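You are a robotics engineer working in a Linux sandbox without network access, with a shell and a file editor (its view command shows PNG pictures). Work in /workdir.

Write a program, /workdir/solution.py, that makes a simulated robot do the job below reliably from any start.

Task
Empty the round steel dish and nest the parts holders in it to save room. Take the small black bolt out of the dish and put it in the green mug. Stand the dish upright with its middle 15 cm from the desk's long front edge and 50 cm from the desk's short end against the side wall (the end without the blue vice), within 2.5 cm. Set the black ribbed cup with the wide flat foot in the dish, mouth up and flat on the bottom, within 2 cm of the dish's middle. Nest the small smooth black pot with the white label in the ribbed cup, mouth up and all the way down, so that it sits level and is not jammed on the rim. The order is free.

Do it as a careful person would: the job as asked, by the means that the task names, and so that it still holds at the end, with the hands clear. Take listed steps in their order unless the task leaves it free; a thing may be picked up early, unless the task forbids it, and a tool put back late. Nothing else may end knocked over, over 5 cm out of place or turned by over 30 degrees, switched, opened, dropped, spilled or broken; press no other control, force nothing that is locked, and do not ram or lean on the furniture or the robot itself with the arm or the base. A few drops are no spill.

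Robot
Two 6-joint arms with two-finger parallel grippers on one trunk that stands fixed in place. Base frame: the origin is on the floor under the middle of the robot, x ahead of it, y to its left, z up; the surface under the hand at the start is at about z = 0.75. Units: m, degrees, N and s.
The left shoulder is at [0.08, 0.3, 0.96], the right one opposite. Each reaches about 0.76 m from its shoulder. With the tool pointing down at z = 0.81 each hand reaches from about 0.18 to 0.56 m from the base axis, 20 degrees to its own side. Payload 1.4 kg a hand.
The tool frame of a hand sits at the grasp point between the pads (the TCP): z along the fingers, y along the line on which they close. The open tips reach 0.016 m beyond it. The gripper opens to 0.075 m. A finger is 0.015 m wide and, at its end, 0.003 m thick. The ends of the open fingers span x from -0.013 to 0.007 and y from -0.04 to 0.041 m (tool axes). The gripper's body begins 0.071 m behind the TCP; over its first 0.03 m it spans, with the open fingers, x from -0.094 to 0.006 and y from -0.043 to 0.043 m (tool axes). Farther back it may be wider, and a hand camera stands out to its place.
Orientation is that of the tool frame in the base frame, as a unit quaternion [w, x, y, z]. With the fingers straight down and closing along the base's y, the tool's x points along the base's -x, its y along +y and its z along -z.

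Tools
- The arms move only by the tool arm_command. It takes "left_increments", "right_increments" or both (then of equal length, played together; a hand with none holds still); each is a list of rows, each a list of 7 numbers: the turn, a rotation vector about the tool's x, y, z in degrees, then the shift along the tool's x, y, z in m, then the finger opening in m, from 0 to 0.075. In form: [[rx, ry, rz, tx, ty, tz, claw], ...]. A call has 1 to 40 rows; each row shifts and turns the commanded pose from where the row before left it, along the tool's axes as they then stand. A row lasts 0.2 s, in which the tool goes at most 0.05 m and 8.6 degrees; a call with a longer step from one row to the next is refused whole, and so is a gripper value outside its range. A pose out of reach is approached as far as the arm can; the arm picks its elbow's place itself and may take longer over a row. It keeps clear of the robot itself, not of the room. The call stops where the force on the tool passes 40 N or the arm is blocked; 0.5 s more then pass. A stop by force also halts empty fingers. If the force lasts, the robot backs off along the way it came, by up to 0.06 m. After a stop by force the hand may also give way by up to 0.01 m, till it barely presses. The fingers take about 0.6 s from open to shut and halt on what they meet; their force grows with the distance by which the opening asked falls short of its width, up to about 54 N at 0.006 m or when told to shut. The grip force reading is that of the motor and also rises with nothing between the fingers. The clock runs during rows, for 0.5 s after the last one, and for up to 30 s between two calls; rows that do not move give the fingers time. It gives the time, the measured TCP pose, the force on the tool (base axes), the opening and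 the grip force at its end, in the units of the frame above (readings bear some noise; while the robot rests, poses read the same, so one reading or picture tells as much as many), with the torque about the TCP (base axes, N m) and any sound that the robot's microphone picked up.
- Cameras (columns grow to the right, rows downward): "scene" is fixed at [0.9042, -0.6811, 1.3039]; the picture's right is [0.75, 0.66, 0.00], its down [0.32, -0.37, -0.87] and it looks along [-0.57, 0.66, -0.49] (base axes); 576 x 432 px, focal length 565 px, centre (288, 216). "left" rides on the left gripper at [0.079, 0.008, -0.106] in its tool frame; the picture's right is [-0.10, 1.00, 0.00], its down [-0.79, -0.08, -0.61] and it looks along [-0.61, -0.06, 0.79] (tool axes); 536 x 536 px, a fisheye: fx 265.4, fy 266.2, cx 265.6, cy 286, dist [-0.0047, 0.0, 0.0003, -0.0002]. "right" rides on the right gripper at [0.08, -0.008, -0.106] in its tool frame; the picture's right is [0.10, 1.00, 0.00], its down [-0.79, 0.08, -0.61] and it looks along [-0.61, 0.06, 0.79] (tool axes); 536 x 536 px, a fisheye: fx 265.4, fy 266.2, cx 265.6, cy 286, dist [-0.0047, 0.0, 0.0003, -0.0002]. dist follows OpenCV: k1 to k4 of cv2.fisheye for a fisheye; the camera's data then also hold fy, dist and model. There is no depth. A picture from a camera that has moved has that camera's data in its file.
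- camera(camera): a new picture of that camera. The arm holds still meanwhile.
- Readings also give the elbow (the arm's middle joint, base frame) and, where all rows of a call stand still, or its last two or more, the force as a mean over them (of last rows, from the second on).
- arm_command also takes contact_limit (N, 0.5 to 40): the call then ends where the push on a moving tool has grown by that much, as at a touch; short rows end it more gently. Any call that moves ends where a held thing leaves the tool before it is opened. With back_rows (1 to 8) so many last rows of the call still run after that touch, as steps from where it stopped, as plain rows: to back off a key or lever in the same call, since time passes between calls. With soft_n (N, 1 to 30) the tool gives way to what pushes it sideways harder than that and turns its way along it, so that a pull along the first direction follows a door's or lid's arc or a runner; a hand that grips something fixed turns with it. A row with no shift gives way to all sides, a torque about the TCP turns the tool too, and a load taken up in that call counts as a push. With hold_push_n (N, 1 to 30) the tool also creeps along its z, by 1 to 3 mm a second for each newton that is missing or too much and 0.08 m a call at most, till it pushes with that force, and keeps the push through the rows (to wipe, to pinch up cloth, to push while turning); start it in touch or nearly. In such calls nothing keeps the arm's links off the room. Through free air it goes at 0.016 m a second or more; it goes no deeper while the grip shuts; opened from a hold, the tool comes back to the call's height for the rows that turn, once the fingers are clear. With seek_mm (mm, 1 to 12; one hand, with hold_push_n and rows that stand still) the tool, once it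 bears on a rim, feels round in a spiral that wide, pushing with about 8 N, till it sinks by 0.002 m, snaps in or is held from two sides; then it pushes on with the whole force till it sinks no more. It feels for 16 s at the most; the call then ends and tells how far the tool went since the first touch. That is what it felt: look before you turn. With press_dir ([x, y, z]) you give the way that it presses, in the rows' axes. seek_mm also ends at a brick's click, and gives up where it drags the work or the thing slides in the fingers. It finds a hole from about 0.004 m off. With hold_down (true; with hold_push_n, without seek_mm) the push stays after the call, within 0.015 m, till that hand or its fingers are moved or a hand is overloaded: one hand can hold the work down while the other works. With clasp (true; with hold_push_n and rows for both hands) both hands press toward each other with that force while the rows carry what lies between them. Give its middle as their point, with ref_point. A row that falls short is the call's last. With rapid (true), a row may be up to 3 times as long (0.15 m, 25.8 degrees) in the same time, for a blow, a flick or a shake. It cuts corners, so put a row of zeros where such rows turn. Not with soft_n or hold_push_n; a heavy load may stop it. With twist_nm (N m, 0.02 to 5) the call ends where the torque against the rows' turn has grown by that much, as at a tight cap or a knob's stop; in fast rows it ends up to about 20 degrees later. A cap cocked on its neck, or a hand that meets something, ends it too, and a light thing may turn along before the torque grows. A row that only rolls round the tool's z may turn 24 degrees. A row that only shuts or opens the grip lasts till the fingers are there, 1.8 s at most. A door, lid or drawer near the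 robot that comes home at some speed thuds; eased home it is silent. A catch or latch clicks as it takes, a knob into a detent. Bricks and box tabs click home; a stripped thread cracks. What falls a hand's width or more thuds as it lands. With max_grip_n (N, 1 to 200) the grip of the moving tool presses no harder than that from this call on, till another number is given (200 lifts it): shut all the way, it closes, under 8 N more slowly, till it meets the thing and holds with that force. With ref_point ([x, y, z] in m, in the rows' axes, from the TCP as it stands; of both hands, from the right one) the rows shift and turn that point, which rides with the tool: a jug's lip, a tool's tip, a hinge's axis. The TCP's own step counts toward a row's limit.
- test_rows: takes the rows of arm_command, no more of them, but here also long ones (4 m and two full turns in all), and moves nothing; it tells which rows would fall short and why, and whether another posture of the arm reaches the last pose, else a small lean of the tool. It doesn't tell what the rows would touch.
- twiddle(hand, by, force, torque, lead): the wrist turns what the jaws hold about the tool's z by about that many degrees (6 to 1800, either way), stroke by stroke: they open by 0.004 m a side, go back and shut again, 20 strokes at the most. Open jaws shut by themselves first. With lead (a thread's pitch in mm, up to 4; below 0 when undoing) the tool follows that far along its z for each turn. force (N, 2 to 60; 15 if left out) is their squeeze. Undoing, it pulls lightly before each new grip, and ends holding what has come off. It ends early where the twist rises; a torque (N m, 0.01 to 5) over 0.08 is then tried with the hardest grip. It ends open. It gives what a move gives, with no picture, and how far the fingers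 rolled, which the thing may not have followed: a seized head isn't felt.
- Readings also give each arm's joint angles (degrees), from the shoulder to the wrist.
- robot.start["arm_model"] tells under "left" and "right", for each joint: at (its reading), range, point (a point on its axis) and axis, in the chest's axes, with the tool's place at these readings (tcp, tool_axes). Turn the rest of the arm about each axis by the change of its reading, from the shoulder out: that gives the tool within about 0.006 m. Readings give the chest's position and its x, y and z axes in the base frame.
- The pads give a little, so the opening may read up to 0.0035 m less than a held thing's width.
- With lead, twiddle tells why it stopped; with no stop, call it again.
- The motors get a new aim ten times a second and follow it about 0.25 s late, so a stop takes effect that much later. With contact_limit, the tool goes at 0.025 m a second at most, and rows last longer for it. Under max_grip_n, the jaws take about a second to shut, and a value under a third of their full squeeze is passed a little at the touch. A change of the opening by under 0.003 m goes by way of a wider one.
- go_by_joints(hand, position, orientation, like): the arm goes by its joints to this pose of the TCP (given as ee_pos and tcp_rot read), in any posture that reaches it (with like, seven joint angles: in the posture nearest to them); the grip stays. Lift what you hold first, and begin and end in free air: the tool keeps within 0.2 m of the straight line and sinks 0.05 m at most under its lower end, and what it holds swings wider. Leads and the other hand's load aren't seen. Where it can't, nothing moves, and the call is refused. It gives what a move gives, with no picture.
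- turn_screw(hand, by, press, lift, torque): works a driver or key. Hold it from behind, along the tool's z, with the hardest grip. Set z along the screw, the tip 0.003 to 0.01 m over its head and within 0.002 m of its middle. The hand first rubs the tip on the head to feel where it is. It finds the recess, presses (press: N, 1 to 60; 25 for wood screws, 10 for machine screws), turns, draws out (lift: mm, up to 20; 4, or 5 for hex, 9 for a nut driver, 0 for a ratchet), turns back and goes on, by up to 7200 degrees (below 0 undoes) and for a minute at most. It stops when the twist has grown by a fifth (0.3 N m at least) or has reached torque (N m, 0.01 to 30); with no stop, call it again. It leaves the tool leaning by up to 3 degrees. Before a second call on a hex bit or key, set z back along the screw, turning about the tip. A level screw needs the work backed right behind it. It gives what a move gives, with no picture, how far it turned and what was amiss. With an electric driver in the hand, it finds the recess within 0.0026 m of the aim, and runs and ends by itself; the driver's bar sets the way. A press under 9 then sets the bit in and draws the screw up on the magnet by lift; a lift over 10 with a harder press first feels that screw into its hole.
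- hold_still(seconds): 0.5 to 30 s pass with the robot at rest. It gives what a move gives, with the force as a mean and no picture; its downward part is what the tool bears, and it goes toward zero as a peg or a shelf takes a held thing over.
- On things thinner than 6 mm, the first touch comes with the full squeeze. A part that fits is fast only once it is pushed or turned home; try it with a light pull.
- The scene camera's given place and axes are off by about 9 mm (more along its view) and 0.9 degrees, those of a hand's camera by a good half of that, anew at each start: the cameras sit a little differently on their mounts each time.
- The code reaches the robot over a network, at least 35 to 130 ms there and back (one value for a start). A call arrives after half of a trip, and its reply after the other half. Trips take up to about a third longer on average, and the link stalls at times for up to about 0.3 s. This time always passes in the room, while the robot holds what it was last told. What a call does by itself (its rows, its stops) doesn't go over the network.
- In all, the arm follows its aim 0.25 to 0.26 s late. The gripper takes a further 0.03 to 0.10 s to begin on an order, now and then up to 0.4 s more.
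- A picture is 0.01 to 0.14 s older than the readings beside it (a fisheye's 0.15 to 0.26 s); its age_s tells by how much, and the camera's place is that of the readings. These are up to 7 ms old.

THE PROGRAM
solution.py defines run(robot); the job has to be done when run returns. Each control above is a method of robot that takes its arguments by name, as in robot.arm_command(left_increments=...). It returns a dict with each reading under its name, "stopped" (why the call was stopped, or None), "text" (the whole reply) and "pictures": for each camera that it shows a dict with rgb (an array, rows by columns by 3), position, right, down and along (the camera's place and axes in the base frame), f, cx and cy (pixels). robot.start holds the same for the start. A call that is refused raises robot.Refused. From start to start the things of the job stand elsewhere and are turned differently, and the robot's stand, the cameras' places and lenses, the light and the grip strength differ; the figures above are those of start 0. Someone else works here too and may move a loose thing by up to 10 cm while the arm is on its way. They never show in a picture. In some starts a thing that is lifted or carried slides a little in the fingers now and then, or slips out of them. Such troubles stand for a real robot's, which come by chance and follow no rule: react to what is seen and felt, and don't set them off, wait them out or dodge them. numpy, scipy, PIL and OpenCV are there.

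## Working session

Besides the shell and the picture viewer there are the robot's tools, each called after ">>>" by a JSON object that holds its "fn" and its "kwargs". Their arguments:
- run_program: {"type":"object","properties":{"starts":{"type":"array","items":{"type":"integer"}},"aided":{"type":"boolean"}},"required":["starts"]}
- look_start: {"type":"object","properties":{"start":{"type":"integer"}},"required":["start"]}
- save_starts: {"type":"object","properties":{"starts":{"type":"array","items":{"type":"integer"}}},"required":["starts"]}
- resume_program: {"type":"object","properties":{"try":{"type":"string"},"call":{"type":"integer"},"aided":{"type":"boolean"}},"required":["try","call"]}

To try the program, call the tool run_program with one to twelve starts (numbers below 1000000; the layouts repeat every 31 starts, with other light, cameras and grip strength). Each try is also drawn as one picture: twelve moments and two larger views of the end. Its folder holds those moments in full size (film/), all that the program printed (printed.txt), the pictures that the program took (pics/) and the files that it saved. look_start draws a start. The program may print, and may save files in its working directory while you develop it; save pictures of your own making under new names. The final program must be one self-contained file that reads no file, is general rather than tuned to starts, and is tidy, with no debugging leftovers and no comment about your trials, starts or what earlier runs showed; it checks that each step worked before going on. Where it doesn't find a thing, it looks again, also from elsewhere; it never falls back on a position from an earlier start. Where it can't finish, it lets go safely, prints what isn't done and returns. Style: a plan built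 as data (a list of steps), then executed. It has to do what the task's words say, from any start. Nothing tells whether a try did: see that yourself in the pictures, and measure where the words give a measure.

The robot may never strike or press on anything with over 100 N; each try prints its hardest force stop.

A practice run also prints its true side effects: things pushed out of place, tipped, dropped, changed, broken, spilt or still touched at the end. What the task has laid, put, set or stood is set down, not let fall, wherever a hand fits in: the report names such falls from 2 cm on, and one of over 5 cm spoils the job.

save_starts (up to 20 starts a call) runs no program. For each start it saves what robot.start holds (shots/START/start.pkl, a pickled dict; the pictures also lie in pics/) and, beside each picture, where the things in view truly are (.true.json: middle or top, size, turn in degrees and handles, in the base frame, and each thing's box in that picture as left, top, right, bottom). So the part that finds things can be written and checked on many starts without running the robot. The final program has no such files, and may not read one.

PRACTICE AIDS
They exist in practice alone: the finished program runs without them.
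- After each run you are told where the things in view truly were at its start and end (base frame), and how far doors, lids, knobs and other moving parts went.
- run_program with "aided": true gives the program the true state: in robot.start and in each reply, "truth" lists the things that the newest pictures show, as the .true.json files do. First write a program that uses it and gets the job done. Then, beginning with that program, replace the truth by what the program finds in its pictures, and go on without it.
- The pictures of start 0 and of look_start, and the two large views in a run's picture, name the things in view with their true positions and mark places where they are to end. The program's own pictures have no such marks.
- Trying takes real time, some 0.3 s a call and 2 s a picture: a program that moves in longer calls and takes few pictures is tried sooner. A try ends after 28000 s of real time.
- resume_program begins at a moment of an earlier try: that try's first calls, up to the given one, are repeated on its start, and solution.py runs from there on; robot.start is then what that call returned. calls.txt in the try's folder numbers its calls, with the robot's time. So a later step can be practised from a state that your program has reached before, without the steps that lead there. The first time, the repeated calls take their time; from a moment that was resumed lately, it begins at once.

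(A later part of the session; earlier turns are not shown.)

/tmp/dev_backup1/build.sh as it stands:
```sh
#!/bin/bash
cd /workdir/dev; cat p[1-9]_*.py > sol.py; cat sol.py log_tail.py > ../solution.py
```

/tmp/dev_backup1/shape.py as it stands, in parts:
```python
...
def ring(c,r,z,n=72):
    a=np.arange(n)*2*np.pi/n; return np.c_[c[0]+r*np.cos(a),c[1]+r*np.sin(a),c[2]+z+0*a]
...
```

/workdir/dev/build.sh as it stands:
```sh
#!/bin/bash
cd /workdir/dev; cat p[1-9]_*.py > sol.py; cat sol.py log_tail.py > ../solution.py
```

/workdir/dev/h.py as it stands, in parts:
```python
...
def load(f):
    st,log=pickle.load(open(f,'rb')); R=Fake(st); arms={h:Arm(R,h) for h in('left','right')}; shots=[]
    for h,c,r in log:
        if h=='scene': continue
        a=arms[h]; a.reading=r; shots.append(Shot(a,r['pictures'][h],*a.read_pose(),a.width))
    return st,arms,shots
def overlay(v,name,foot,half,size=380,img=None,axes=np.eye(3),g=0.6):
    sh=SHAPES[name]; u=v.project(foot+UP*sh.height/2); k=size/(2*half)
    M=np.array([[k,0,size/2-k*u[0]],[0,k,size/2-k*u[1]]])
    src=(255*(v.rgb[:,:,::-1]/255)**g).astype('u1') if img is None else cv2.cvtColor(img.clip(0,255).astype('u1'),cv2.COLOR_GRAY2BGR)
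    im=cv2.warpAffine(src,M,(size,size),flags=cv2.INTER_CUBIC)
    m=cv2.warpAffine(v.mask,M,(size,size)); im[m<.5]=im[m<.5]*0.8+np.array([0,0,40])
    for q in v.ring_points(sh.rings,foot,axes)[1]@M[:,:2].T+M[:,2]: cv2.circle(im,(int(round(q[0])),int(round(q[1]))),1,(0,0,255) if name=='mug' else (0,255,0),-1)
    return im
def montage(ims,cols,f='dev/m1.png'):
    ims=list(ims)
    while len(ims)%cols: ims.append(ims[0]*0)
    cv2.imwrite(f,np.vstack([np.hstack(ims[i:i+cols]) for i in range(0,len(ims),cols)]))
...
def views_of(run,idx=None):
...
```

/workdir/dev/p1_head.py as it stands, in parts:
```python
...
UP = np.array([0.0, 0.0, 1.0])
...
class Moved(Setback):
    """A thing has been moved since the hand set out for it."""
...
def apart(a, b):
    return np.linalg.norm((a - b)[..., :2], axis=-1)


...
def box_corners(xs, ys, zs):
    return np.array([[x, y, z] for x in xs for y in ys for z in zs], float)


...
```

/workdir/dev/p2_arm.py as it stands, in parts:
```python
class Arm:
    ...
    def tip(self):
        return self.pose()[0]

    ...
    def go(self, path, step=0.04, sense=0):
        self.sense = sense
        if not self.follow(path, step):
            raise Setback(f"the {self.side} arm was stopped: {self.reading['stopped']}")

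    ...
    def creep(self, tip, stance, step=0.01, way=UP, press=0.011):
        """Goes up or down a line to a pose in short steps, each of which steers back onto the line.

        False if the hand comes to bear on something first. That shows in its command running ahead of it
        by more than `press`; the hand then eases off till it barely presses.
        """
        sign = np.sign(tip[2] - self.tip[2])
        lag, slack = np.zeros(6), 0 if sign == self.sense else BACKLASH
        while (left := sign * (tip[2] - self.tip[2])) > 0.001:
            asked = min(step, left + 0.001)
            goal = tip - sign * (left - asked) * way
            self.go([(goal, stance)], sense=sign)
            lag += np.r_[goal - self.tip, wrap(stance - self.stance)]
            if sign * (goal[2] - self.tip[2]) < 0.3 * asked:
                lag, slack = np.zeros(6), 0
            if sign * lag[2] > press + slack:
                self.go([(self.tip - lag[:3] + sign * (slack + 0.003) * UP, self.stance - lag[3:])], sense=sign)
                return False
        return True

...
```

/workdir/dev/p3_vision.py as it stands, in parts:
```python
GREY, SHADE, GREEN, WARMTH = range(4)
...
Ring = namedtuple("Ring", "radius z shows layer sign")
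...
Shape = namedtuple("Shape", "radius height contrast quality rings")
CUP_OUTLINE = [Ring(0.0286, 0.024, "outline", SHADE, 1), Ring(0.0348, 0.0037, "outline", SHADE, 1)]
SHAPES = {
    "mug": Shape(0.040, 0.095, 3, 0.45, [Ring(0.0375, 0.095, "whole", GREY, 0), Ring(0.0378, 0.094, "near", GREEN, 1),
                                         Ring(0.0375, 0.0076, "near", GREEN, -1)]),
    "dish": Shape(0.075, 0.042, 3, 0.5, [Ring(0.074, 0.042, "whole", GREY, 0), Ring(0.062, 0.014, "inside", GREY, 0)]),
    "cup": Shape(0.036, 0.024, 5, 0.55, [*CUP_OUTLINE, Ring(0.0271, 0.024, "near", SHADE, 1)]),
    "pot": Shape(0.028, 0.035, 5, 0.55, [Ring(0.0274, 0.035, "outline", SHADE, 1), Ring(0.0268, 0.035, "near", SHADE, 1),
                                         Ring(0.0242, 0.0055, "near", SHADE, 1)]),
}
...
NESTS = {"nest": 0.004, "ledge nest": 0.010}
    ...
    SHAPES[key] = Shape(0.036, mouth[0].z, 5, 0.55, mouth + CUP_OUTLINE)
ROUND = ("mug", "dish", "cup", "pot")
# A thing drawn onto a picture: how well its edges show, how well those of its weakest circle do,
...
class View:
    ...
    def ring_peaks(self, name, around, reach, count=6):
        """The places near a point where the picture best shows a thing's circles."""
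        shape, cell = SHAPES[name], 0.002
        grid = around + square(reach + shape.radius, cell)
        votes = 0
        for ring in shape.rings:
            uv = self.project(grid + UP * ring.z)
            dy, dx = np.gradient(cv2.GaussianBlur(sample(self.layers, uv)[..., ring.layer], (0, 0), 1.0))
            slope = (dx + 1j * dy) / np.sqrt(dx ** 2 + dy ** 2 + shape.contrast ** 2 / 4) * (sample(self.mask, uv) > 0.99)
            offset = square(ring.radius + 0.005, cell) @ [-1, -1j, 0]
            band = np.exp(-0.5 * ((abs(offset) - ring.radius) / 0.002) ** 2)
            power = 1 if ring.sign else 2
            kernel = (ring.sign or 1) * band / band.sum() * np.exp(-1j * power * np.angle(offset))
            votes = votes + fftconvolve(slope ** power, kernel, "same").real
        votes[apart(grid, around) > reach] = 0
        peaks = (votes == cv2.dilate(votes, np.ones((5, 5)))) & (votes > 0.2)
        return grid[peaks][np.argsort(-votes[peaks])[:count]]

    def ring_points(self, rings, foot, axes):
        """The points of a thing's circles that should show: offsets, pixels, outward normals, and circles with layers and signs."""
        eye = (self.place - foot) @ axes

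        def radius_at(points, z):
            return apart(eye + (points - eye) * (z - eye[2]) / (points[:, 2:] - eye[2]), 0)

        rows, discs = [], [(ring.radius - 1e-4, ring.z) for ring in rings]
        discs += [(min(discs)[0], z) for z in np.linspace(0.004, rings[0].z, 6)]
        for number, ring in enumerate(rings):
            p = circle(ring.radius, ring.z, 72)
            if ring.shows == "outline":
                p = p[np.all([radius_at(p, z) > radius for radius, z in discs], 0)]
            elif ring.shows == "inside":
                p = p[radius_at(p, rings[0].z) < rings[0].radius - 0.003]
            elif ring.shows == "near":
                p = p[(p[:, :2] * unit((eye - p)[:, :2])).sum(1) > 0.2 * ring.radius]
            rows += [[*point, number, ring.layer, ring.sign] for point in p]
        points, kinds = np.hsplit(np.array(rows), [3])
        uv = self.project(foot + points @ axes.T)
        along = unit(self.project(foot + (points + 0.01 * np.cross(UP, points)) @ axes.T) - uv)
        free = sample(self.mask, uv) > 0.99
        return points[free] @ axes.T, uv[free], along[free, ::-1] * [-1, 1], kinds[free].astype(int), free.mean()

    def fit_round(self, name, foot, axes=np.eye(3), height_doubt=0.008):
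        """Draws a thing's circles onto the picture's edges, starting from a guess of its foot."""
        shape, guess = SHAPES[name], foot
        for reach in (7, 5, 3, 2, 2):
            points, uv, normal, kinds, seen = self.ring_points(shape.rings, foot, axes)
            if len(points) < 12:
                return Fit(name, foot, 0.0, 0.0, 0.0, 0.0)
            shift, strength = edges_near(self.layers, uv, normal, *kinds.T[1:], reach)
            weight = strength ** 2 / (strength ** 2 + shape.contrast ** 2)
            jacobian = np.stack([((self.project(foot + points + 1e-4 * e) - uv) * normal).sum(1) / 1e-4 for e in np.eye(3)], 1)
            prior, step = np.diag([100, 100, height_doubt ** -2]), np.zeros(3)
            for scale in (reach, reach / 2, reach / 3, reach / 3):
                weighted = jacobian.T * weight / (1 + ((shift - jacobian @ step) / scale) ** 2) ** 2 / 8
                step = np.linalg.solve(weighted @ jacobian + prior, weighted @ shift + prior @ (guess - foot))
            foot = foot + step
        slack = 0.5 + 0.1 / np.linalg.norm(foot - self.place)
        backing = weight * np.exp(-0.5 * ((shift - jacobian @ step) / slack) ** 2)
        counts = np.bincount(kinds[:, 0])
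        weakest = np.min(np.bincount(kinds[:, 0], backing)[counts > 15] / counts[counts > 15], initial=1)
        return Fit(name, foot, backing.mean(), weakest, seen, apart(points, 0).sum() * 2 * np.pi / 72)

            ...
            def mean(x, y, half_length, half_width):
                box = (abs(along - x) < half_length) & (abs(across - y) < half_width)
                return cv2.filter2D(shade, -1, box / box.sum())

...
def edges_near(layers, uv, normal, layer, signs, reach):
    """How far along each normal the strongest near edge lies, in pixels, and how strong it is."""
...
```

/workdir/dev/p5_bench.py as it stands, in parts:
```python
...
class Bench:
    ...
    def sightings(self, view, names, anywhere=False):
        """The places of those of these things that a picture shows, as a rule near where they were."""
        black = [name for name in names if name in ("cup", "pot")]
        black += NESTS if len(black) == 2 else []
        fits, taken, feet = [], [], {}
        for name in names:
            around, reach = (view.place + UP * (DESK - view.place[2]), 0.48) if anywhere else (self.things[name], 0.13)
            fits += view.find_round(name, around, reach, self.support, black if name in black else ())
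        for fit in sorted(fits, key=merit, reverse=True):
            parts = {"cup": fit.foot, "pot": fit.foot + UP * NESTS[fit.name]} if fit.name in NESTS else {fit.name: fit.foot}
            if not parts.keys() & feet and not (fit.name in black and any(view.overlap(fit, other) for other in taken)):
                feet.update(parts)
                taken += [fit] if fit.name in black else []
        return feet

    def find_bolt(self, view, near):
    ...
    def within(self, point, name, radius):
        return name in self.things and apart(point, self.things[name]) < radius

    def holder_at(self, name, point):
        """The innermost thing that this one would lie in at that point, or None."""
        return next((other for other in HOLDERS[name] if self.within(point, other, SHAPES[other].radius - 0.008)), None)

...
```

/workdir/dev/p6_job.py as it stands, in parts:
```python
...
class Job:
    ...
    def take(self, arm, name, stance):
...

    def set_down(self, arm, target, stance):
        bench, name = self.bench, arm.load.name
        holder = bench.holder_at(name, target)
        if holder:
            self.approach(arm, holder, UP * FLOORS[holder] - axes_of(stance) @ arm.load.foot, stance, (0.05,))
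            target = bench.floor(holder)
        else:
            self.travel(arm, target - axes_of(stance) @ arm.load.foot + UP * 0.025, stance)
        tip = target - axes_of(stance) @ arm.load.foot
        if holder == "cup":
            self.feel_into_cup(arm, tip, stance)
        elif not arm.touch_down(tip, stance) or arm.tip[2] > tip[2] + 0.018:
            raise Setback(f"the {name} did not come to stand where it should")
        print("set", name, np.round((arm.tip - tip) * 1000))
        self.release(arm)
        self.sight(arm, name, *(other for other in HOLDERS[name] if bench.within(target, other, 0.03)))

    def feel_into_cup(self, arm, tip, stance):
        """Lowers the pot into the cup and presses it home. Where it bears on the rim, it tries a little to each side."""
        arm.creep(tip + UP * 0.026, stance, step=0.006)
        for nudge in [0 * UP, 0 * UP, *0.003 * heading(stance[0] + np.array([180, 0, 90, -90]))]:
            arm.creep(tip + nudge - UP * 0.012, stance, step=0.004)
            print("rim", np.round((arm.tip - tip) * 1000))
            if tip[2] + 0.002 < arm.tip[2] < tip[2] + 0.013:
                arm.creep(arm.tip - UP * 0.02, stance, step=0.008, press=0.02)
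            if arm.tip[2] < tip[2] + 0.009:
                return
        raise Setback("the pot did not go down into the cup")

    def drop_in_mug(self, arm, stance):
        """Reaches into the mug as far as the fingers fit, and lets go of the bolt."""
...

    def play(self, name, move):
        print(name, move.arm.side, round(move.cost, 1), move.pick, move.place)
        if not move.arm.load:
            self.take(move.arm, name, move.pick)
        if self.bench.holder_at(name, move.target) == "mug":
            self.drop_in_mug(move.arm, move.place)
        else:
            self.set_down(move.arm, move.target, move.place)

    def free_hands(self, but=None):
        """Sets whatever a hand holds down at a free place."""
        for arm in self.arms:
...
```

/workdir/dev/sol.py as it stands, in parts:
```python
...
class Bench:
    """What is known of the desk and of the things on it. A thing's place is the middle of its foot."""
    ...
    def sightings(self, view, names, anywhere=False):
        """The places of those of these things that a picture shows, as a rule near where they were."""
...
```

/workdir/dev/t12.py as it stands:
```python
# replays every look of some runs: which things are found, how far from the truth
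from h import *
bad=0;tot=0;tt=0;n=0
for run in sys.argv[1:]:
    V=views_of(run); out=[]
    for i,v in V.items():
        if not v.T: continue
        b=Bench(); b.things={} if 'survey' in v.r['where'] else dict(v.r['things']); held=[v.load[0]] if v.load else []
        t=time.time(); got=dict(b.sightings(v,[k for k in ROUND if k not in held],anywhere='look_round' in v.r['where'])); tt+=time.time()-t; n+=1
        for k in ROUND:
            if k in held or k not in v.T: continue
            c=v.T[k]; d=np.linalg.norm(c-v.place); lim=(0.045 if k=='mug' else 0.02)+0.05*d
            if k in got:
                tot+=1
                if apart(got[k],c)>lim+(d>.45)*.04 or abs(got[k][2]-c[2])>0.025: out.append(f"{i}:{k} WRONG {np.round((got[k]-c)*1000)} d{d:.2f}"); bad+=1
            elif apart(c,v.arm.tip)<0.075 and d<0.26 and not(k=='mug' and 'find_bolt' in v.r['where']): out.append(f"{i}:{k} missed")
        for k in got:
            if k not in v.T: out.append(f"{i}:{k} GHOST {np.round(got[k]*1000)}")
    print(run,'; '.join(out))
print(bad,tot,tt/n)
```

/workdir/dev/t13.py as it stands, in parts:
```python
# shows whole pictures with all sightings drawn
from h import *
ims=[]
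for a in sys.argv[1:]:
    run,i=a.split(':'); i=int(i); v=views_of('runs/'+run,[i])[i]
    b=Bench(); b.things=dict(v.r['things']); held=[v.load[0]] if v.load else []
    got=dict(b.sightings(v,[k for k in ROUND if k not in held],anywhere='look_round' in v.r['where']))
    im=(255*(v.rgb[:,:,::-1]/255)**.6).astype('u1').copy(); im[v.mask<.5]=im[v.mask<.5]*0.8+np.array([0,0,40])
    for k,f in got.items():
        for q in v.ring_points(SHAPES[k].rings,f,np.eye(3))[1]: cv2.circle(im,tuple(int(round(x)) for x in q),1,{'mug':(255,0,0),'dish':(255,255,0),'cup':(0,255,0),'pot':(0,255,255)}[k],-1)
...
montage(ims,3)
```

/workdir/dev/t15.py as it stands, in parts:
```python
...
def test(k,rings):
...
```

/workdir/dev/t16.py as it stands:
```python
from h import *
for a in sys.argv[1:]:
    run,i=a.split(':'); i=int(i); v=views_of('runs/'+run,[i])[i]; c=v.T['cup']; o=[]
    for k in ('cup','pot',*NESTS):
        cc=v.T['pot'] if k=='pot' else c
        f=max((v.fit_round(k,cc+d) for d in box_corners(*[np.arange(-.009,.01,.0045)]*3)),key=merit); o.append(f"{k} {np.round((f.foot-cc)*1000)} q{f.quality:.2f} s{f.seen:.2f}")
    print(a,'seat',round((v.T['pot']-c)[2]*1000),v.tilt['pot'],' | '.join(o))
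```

```bash
cd /workdir && python3 - <<'EOF'
s=open('dev/p2_arm.py').read()
s=s.replace('''                self.go([(self.tip - lag[:3] + sign * (slack + 0.003) * UP, self.stance - lag[3:])], sense=sign)''',
'''                lag[:2] *= 0.6
                self.go([(self.tip - lag[:3] + sign * (slack + 0.003) * UP, self.stance - lag[3:])], sense=sign)''')
open('dev/p2_arm.py','w').write(s)
s=open('dev/p5_bench.py').read()
s=s.replace('''        for fit in sorted(fits, key=merit, reverse=True):
            parts = {"cup": fit.foot, "pot": fit.foot + UP * NESTS[fit.name]} if fit.name in NESTS else {fit.name: fit.foot}
            if not parts.keys() & feet and''','''        for fit in sorted(fits, key=merit, reverse=True):
            parts = {"cup": fit.foot, "pot": fit.foot + UP * NESTS[fit.name]} if fit.name in NESTS else {fit.name: fit.foot}
            # It takes a clearer sight to believe a thing in a new place.
            slope, share = (0.35, 0.45) if all(self.within(fit.foot, name, 0.03) for name in parts) else (0.5, 0.65)
            if view.place[2] - fit.foot[2] - SHAPES[fit.name].height < slope * apart(view.place, fit.foot) or fit.seen < share:
                continue
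            if not parts.keys() & feet and''')
open('dev/p5_bench.py','w').write(s)
s=open('dev/p6_job.py').read()
s=s.replace('''            if tip[2] + 0.002 < arm.tip[2] < tip[2] + 0.013:
                arm.creep(arm.tip - UP * 0.02, stance, step=0.008, press=0.02)
            if arm.tip[2] < tip[2] + 0.009:
                return''','''            if tip[2] + 0.007 < arm.tip[2] < tip[2] + 0.013:
                arm.creep(tip - UP * 0.012, stance, step=0.006, press=0.018)
            if arm.tip[2] < tip[2] + 0.01:
                return''')
s=s.replace('''    def play(self, name, move):
        print(name, move.arm.side, round(move.cost, 1), move.pick, move.place)
        if not move.arm.load:
            self.take(move.arm, name, move.pick)
        if self.bench.holder_at(name, move.target) == "mug":
            self.drop_in_mug(move.arm, move.place)
        else:
            self.set_down(move.arm, move.target, move.place)''','''    def play(self, name, move):
        print(name, move.arm.side, round(move.cost, 1), move.pick, move.place)
        holder = self.bench.holder_at(name, move.target)
        if not move.arm.load:
            self.take(move.arm, name, move.pick)
        if holder and not self.bench.within(move.target, holder, 0.025):
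            raise Moved(f"the {holder} is not where it was")
        if holder == "mug":
            self.drop_in_mug(move.arm, move.place)
        else:
            self.set_down(move.arm, holder, move.target, move.place)''')
s=s.replace('''    def set_down(self, arm, target, stance):
        bench, name = self.bench, arm.load.name
        holder = bench.holder_at(name, target)
''','''    def set_down(self, arm, holder, target, stance):
        bench, name = self.bench, arm.load.name
''')
open('dev/p6_job.py','w').write(s)
EOF
dev/build.sh; python3 dev/t12.py runs/017_start{3,4,5} runs/011_* & python3 dev/t12.py runs/017_start{12,13,14} runs/012_start{4,11}; wait; python3 dev/t13.py 017_start4:{3,4,5,6,0,2}
```

```text
runs/017_start3 
runs/017_start4 5:pot WRONG [107. -59.  -6.] d0.55; 45:pot missed; 46:pot missed
runs/017_start5 
runs/011_start0 14:mug missed; 39:cup missed; 40:cup missed
runs/011_start3 14:mug missed
1 252 0.8083285139925653
runs/017_start12 
runs/017_start13 
runs/017_start14 20:dish missed; 21:dish missed; 22:dish missed; 23:dish missed; 24:dish missed
runs/012_start4 5:pot WRONG [110. -60.  -6.] d0.55; 44:cup missed; 45:cup missed; 57:pot missed; 58:pot missed
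runs/012_start11 
1 320 0.8095817934487752
017_start4:3 attempt/survey/look_round {} {'bolt': 3, 'mug': 0, 'dish': 0, 'cup': 0, 'pot': 0}
017_start4:4 attempt/survey/look_round {'dish': ([3, 4, 1], 0.68), 'mug': ([6, -13, 0], 0.64)} {'bolt': 3, 'mug': 0, 'dish': 0, 'strip': None, 'cup': 0, 'pot': 0, 'box': 0}
017_start4:5 attempt/survey/look_round {'dish': ([2, 4, 1], 0.79), 'pot': ([107, -59, -6], 0.55)} {'bolt': 3, 'mug': 0, 'dish': 0, 'cup': 0, 'pot': 0, 'box': 0}
017_start4:6 attempt/survey/look_round {'dish': ([1, 4, 1], 0.8)} {'bolt': 3, 'mug': 0, 'dish': 0, 'cup': 0, 'pot': 0, 'box': 0}
017_start4:0 attempt/survey/look_round {} {'bolt': 3, 'mug': 0, 'dish': 0, 'cup': 0, 'pot': 0, 'box': 0}
017_start4:2 attempt/survey/look_round {} {'bolt': 3, 'mug': 0, 'dish': 0, 'cup': 0, 'pot': 0, 'box': 0}
```

View /workdir/dev/m1.png

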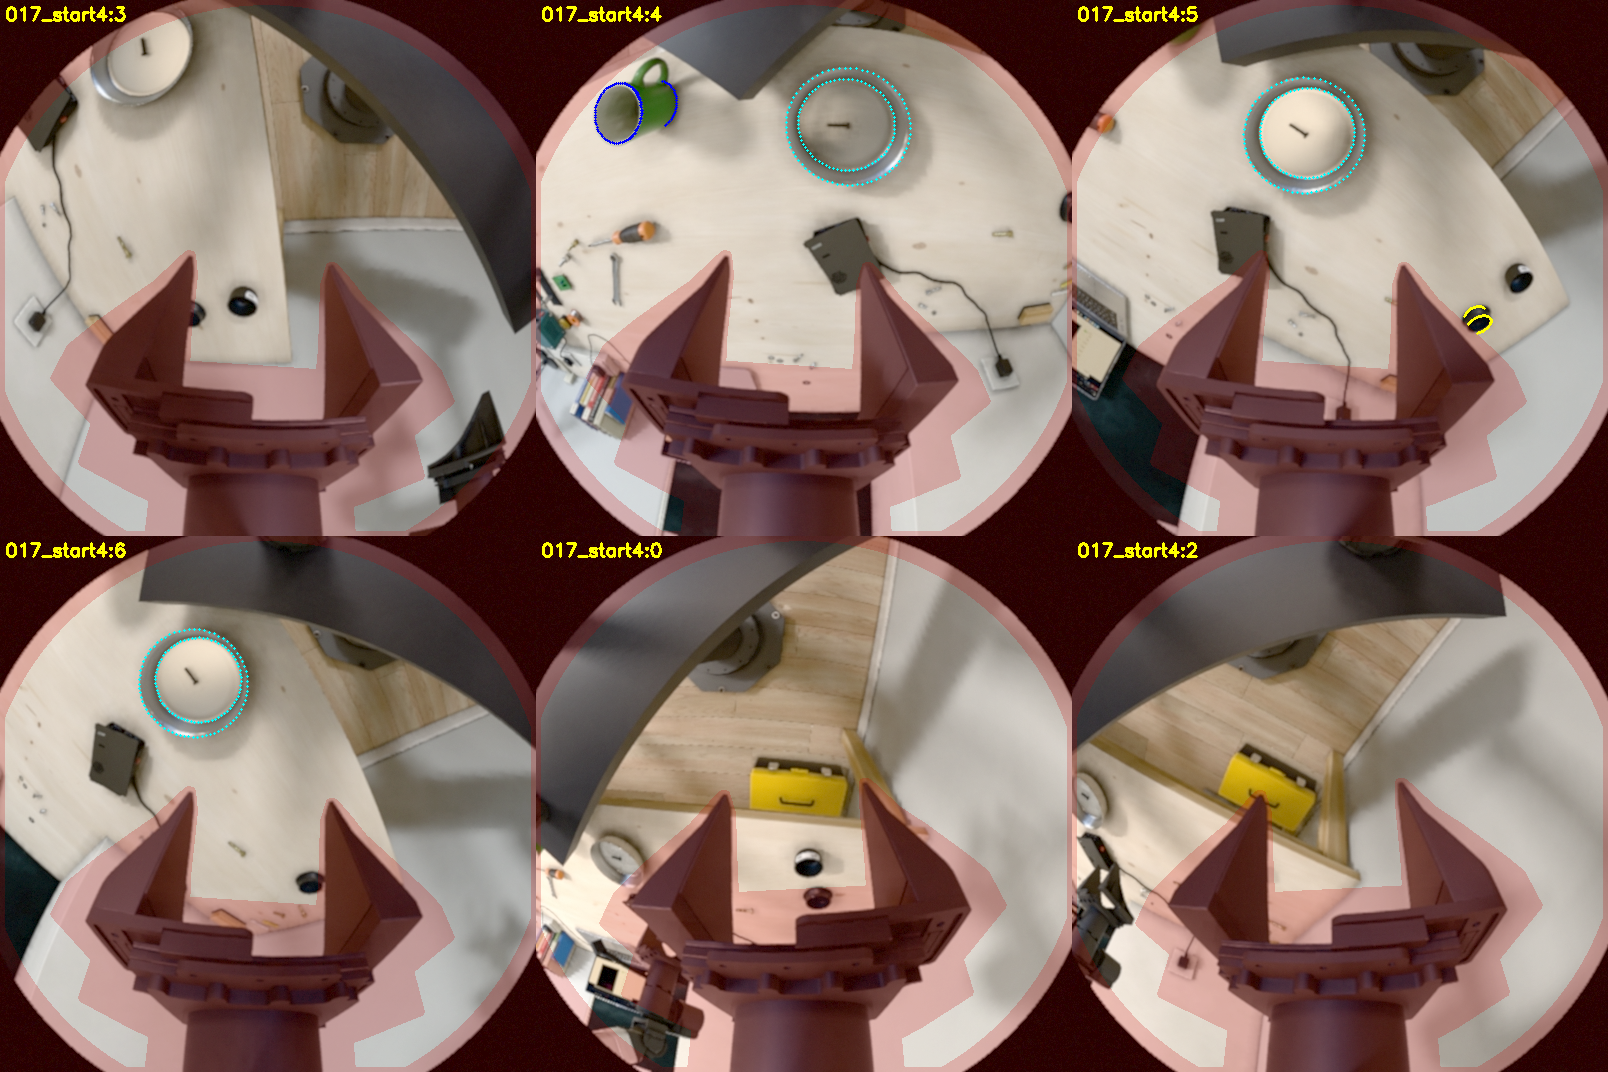

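```bash
cd /workdir && cat > dev/t21.py <<'EOF'
# survey recall: things well in view but not found
from h import *
n=m=0
for run in sys.argv[1:]:
    o=[]
    for i,v in views_of(run).items():
        if 'look_round' not in v.r['where'] or i>13: continue
        b=Bench(); got=b.sightings(v,ROUND,anywhere=True)
        for k in ROUND:
            if k not in v.T: continue
            c=v.T[k]; d=np.linalg.norm(c-v.place)
            if k in got and apart(got[k],c)>0.06: o.append(f"{i}:{k} WRONG"); continue
            if apart(c,v.place)>.46 or v.fit_round(k,c).seen<.8: continue
            n+=1
            if k not in got:
                m+=1; F=[v.fit_round(k,c+dd) for dd in box_corners(*[np.arange(-.03,.031,.01)]*2,[0])]; f=max(F,key=merit)
                o.append(f"{i}:{k} d{d:.2f} q{f.quality:.2f} w{f.weakest:.2f} s{f.seen:.2f}")
    print(run[5:],'; '.join(o))
print(m,'missed of',n)
EOF
python3 dev/t21.py runs/017_* > /tmp/a.txt & sed -i 's/np.ones((5, 5)))) & (votes > 0.2)/np.ones((5, 5) if self.close_to(name) else (15, 15)))) \& (votes > 0.2)/' dev/p3_vision.py; sleep 3; dev/build.sh; python3 dev/t21.py runs/017_*; wait; cat /tmp/a.txt
```

```text
017_start12 
017_start13 
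017_start14 
017_start3 
017_start4 0:pot d0.53 q0.41 w0.18 s1.00; 1:pot d0.57 q0.52 w0.23 s0.82; 3:pot d0.51 q0.44 w0.21 s1.00; 5:pot WRONG; 7:pot d0.50 q0.50 w0.21 s0.95; 8:pot d0.55 q0.40 w0.22 s1.00; 11:pot d0.56 q0.39 w0.18 s1.00; 12:pot d0.52 q0.54 w0.28 s0.92; 13:cup d0.57 q0.53 w0.13 s0.82
017_start5 1:pot d0.47 q0.46 w0.39 s1.00; 2:pot d0.48 q0.45 w0.38 s1.00
10 missed of 63
017_start12 
017_start13 
017_start14 
017_start3 
017_start4 0:pot d0.53 q0.41 w0.18 s1.00; 1:pot d0.57 q0.52 w0.23 s0.82; 3:pot d0.51 q0.44 w0.21 s1.00; 5:pot WRONG; 7:pot d0.50 q0.50 w0.21 s0.95; 8:pot d0.55 q0.40 w0.22 s1.00; 11:pot d0.56 q0.39 w0.18 s1.00; 12:pot d0.52 q0.54 w0.28 s0.92; 13:cup d0.57 q0.53 w0.13 s0.82
017_start5 1:pot d0.47 q0.46 w0.39 s1.00; 2:pot d0.48 q0.45 w0.38 s1.00
10 missed of 63
```

```bash
cd /workdir && cat > dev/t22.py <<'EOF'
from h import *
ims=[]
for a in sys.argv[1:]:
    run,i,k=a.split(':'); i=int(i); v=views_of('runs/'+run,[i])[i]; c=v.T[k]
    F=[v.fit_round(k,c+dd) for dd in box_corners(*[np.arange(-.03,.031,.01)]*2,[0])]; f=max(F,key=merit)
    print(a,np.round((f.foot-c)*1000),round(f.quality,2),round(f.weakest,2),'desk grey',np.median(v.grey[v.mask>0]).round())
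    ims.append(overlay(v,k,f.foot,14/np.linalg.norm(v.place-f.foot),size=310,g=1))
montage(ims,6)
EOF
python3 dev/t22.py 017_start4:{0,3,7,11,12}:pot 017_start5:1:pot 017_start4:{5,6,13}:cup 017_start12:{1,2}:pot 017_start3:1:pot
```

```text
017_start4:0:pot [ 5.  2. -0.] 0.41 0.18 desk grey 107.0
017_start4:3:pot [-3.  1. -1.] 0.44 0.21 desk grey 109.0
017_start4:7:pot [ 4.  3. -0.] 0.5 0.21 desk grey 118.0
017_start4:11:pot [ 0.  1. -0.] 0.39 0.18 desk grey 160.0
017_start4:12:pot [-0.  2. -1.] 0.54 0.28 desk grey 154.0
017_start5:1:pot [-4.  4. -1.] 0.46 0.39 desk grey 99.0
017_start4:5:cup [-3.  7. -1.] 0.6 0.17 desk grey 144.0
017_start4:6:cup [-5.  7. -1.] 0.66 0.36 desk grey 117.0
017_start4:13:cup [-2.  5. -2.] 0.53 0.13 desk grey 115.0
017_start12:1:pot [-1.  9. -4.] 0.68 0.55 desk grey 92.0
017_start12:2:pot [-0. -2. -0.] 0.0 0.0 desk grey 95.0
017_start3:1:pot [-19.  -1.   0.] 0.14 1.0 desk grey 90.0
```

View /workdir/dev/m1.png

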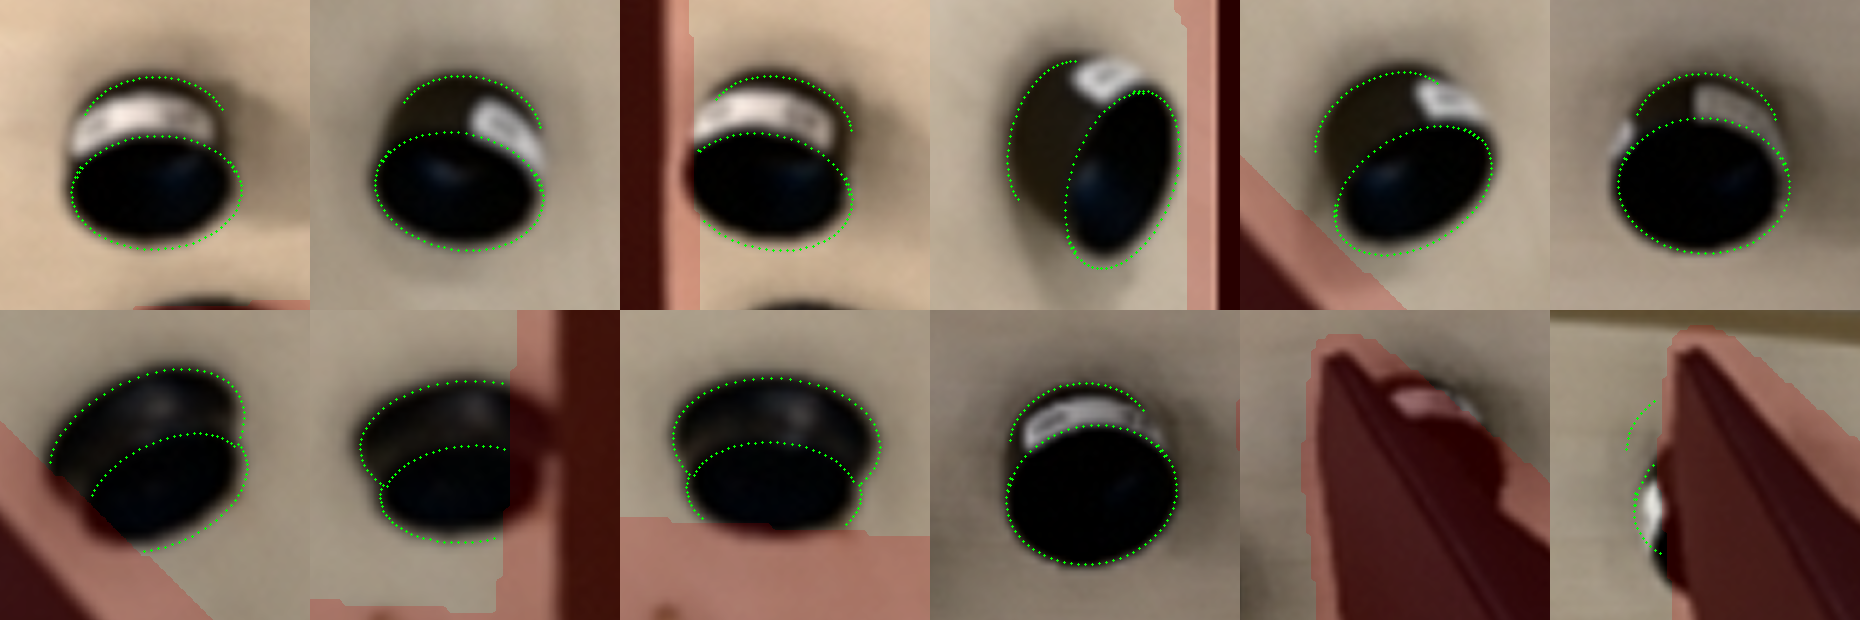

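```bash
cd /workdir && python3 - <<'EOF'
s=open('dev/p3_vision.py').read()
s=s.replace('''CUP_OUTLINE = [Ring(0.0286, 0.024, "outline", SHADE, 1), Ring(0.0348, 0.0037, "outline", SHADE, 1)]''','''CUP_OUTLINE = [Ring(0.0291, 0.024, "outline", SHADE, 1), Ring(0.0353, 0.0037, "outline", SHADE, 1)]''')
s=s.replace('Ring(0.0271, 0.024, "near", SHADE, 1)','Ring(0.0274, 0.024, "lip", SHADE, 1)')
s=s.replace('Ring(0.0274, 0.035, "outline", SHADE, 1), Ring(0.0268, 0.035, "near", SHADE, 1)','Ring(0.0279, 0.035, "outline", SHADE, 1), Ring(0.0272, 0.035, "lip", SHADE, 1)')
s=s.replace('Ring(0.0242, 0.0055, "near"','Ring(0.0247, 0.0055, "near"')
s=s.replace('''elif ring.shows == "near":''','''elif ring.shows in ("near", "lip"):''')
s=s.replace('''            shift, strength = edges_near(self.layers, uv, normal, *kinds.T[1:], reach)
''','''            shift, strength = edges_near(self.layers, uv - normal * BLEED * (kinds[:, 1:2] == SHADE), normal, *kinds.T[1:], reach)
''')
s=s.replace('''        counts = np.bincount(kinds[:, 0])
        weakest = np.min(np.bincount(kinds[:, 0], backing)[counts > 15] / counts[counts > 15], initial=1)
''','''        circles = [backing[kinds[:, 0] == number] for number, ring in enumerate(shape.rings) if ring.shows != "lip"]
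        weakest = min((part.mean() for part in circles if len(part) > 15), default=0)
''')
s=s.replace('''ROUND = (''','''BLEED = 0.9  # by how many pixels a black thing's edges seem drawn in, in the SHADE layer
ROUND = (''')
open('dev/p3_vision.py','w').write(s)
EOF
dev/build.sh; cat > /tmp/v.py <<'EOF'
test('cup',SHAPES['cup'].rings); test('pot',SHAPES['pot'].rings)
EOF
(python3 dev/t21.py runs/017_* runs/012_start4; python3 dev/t15.py /tmp/v.py | sed 's/\[(0.*)\] n/n/') & python3 dev/t17.py; wait
```

```text
('cup', 0) 36 cup q[0.55, 0.85, 0.9] w[0.44, 0.87, 0.91] | pot q[0.41, 0.47, 0.7] w[0.06, 0.48, 0.54] | nest q[0.36, 0.54, 0.59] w[0.03, 0.12, 0.31]
    own best by q 0.97 by q+w 0.97
('cup', 1) 7 cup q[0.62, 0.73, 0.89] w[0.55, 0.71, 0.89] | pot q[0.53, 0.67, 0.77] w[0.18, 0.45, 0.59] | nest q[0.36, 0.47, 0.53] w[0.06, 0.13, 0.31]
    own best by q 1.0 by q+w 1.0
('cup', 2) 47 cup q[0.71, 0.83, 0.89] w[0.49, 0.85, 0.92] | pot q[0.52, 0.72, 0.82] w[0.01, 0.54, 0.74] | nest q[0.35, 0.51, 0.57] w[0.0, 0.1, 0.14]
    own best by q 0.98 by q+w 0.96
('nest', 0) 14 cup q[0.39, 0.48, 0.58] w[0.11, 0.23, 0.5] | pot q[0.54, 0.65, 0.73] w[0.1, 0.24, 0.51] | nest q[0.57, 0.69, 0.8] w[0.42, 0.68, 0.88]
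    own best by q 0.71 by q+w 0.93
('nest', 1) 3 cup q[0.57, 0.58, 0.6] w[0.22, 0.23, 0.26] | pot q[0.7, 0.7, 0.71] w[0.2, 0.26, 0.3] | nest q[0.74, 0.75, 0.77] w[0.6, 0.61, 0.72]
    own best by q 1.0 by q+w 1.0
('nest', 2) 8 cup q[0.55, 0.56, 0.6] w[0.12, 0.2, 0.27] | pot q[0.58, 0.68, 0.71] w[0.02, 0.17, 0.38] | nest q[0.71, 0.78, 0.8] w[0.65, 0.76, 0.82]
    own best by q 1.0 by q+w 1.0
('pot', 0) 26 cup q[0.48, 0.54, 0.61] w[0.06, 0.16, 0.24] | pot q[0.51, 0.78, 0.83] w[0.04, 0.57, 0.83] | nest q[0.44, 0.54, 0.57] w[0.01, 0.04, 0.16]
    own best by q 0.88 by q+w 0.81
('pot', 1) 12 cup q[0.44, 0.52, 0.62] w[0.08, 0.12, 0.27] | pot q[0.66, 0.75, 0.9] w[0.08, 0.42, 0.86] | nest q[0.39, 0.53, 0.59] w[0.04, 0.07, 0.11]
    own best by q 1.0 by q+w 1.0
('pot', 2) 57 cup q[0.5, 0.59, 0.67] w[0.08, 0.27, 0.49] | pot q[0.64, 0.79, 0.9] w[0.36, 0.73, 0.92] | nest q[0.36, 0.54, 0.58] w[0.01, 0.06, 0.12]
    own best by q 1.0 by q+w 1.0
017_start12 
017_start13 
017_start14 
017_start3 
017_start4 
017_start5 
012_start4 
0 missed of 80
cup n 62 true [0.3, 0.69, 0.83] false [0.33, 0.38, 0.41] worst margins [('start11', 25, 0.3, 0.19), ('start0', 37, 0.67, 0.38), ('start11', 20, 0.67, 0.38), ('start0', 36, 0.7, 0.41)]
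pot n 34 true [0.65, 0.73, 0.79] false [0.21, 0.3, 0.32] worst margins [('start4', 32, 0.66, 0.32), ('start0', 37, 0.65, 0.29), ('start3', 105, 0.73, 0.31), ('start11', 25, 0.73, 0.26)]
```

```bash
cd /workdir && python3 dev/t12.py runs/017_start{3,4,5} runs/011_* runs/012_start{5,7,9} & python3 dev/t12.py runs/017_start{12,13,14} runs/012_start{3,4,11}; wait; python3 dev/t16.py 012_start11:25
```

```text
runs/017_start3 
runs/017_start4 45:pot missed; 46:pot missed
runs/017_start5 
runs/011_start0 14:mug missed; 39:cup missed; 40:cup missed
runs/011_start3 14:mug missed
runs/012_start5 
runs/012_start7 
runs/012_start9 
0 497 0.9844587210685977
runs/017_start12 
runs/017_start13 
runs/017_start14 20:dish missed; 21:dish missed; 22:dish missed; 23:dish missed; 24:dish missed
runs/012_start3 80:cup missed; 92:cup missed; 105:cup missed; 106:cup missed; 106:pot missed
runs/012_start4 44:cup missed; 45:cup missed; 57:pot missed; 58:pot missed
runs/012_start11 
0 494 0.951022646309417
012_start11:25 seat 51 1 cup [ 3.  3. -3.] q0.59 s0.73 | pot [-11.   2.  -5.] q0.11 s0.38 | nest [ 3.  3. -3.] q0.43 s0.69 | ledge nest [ 3.  3. -3.] q0.43 s0.70
```

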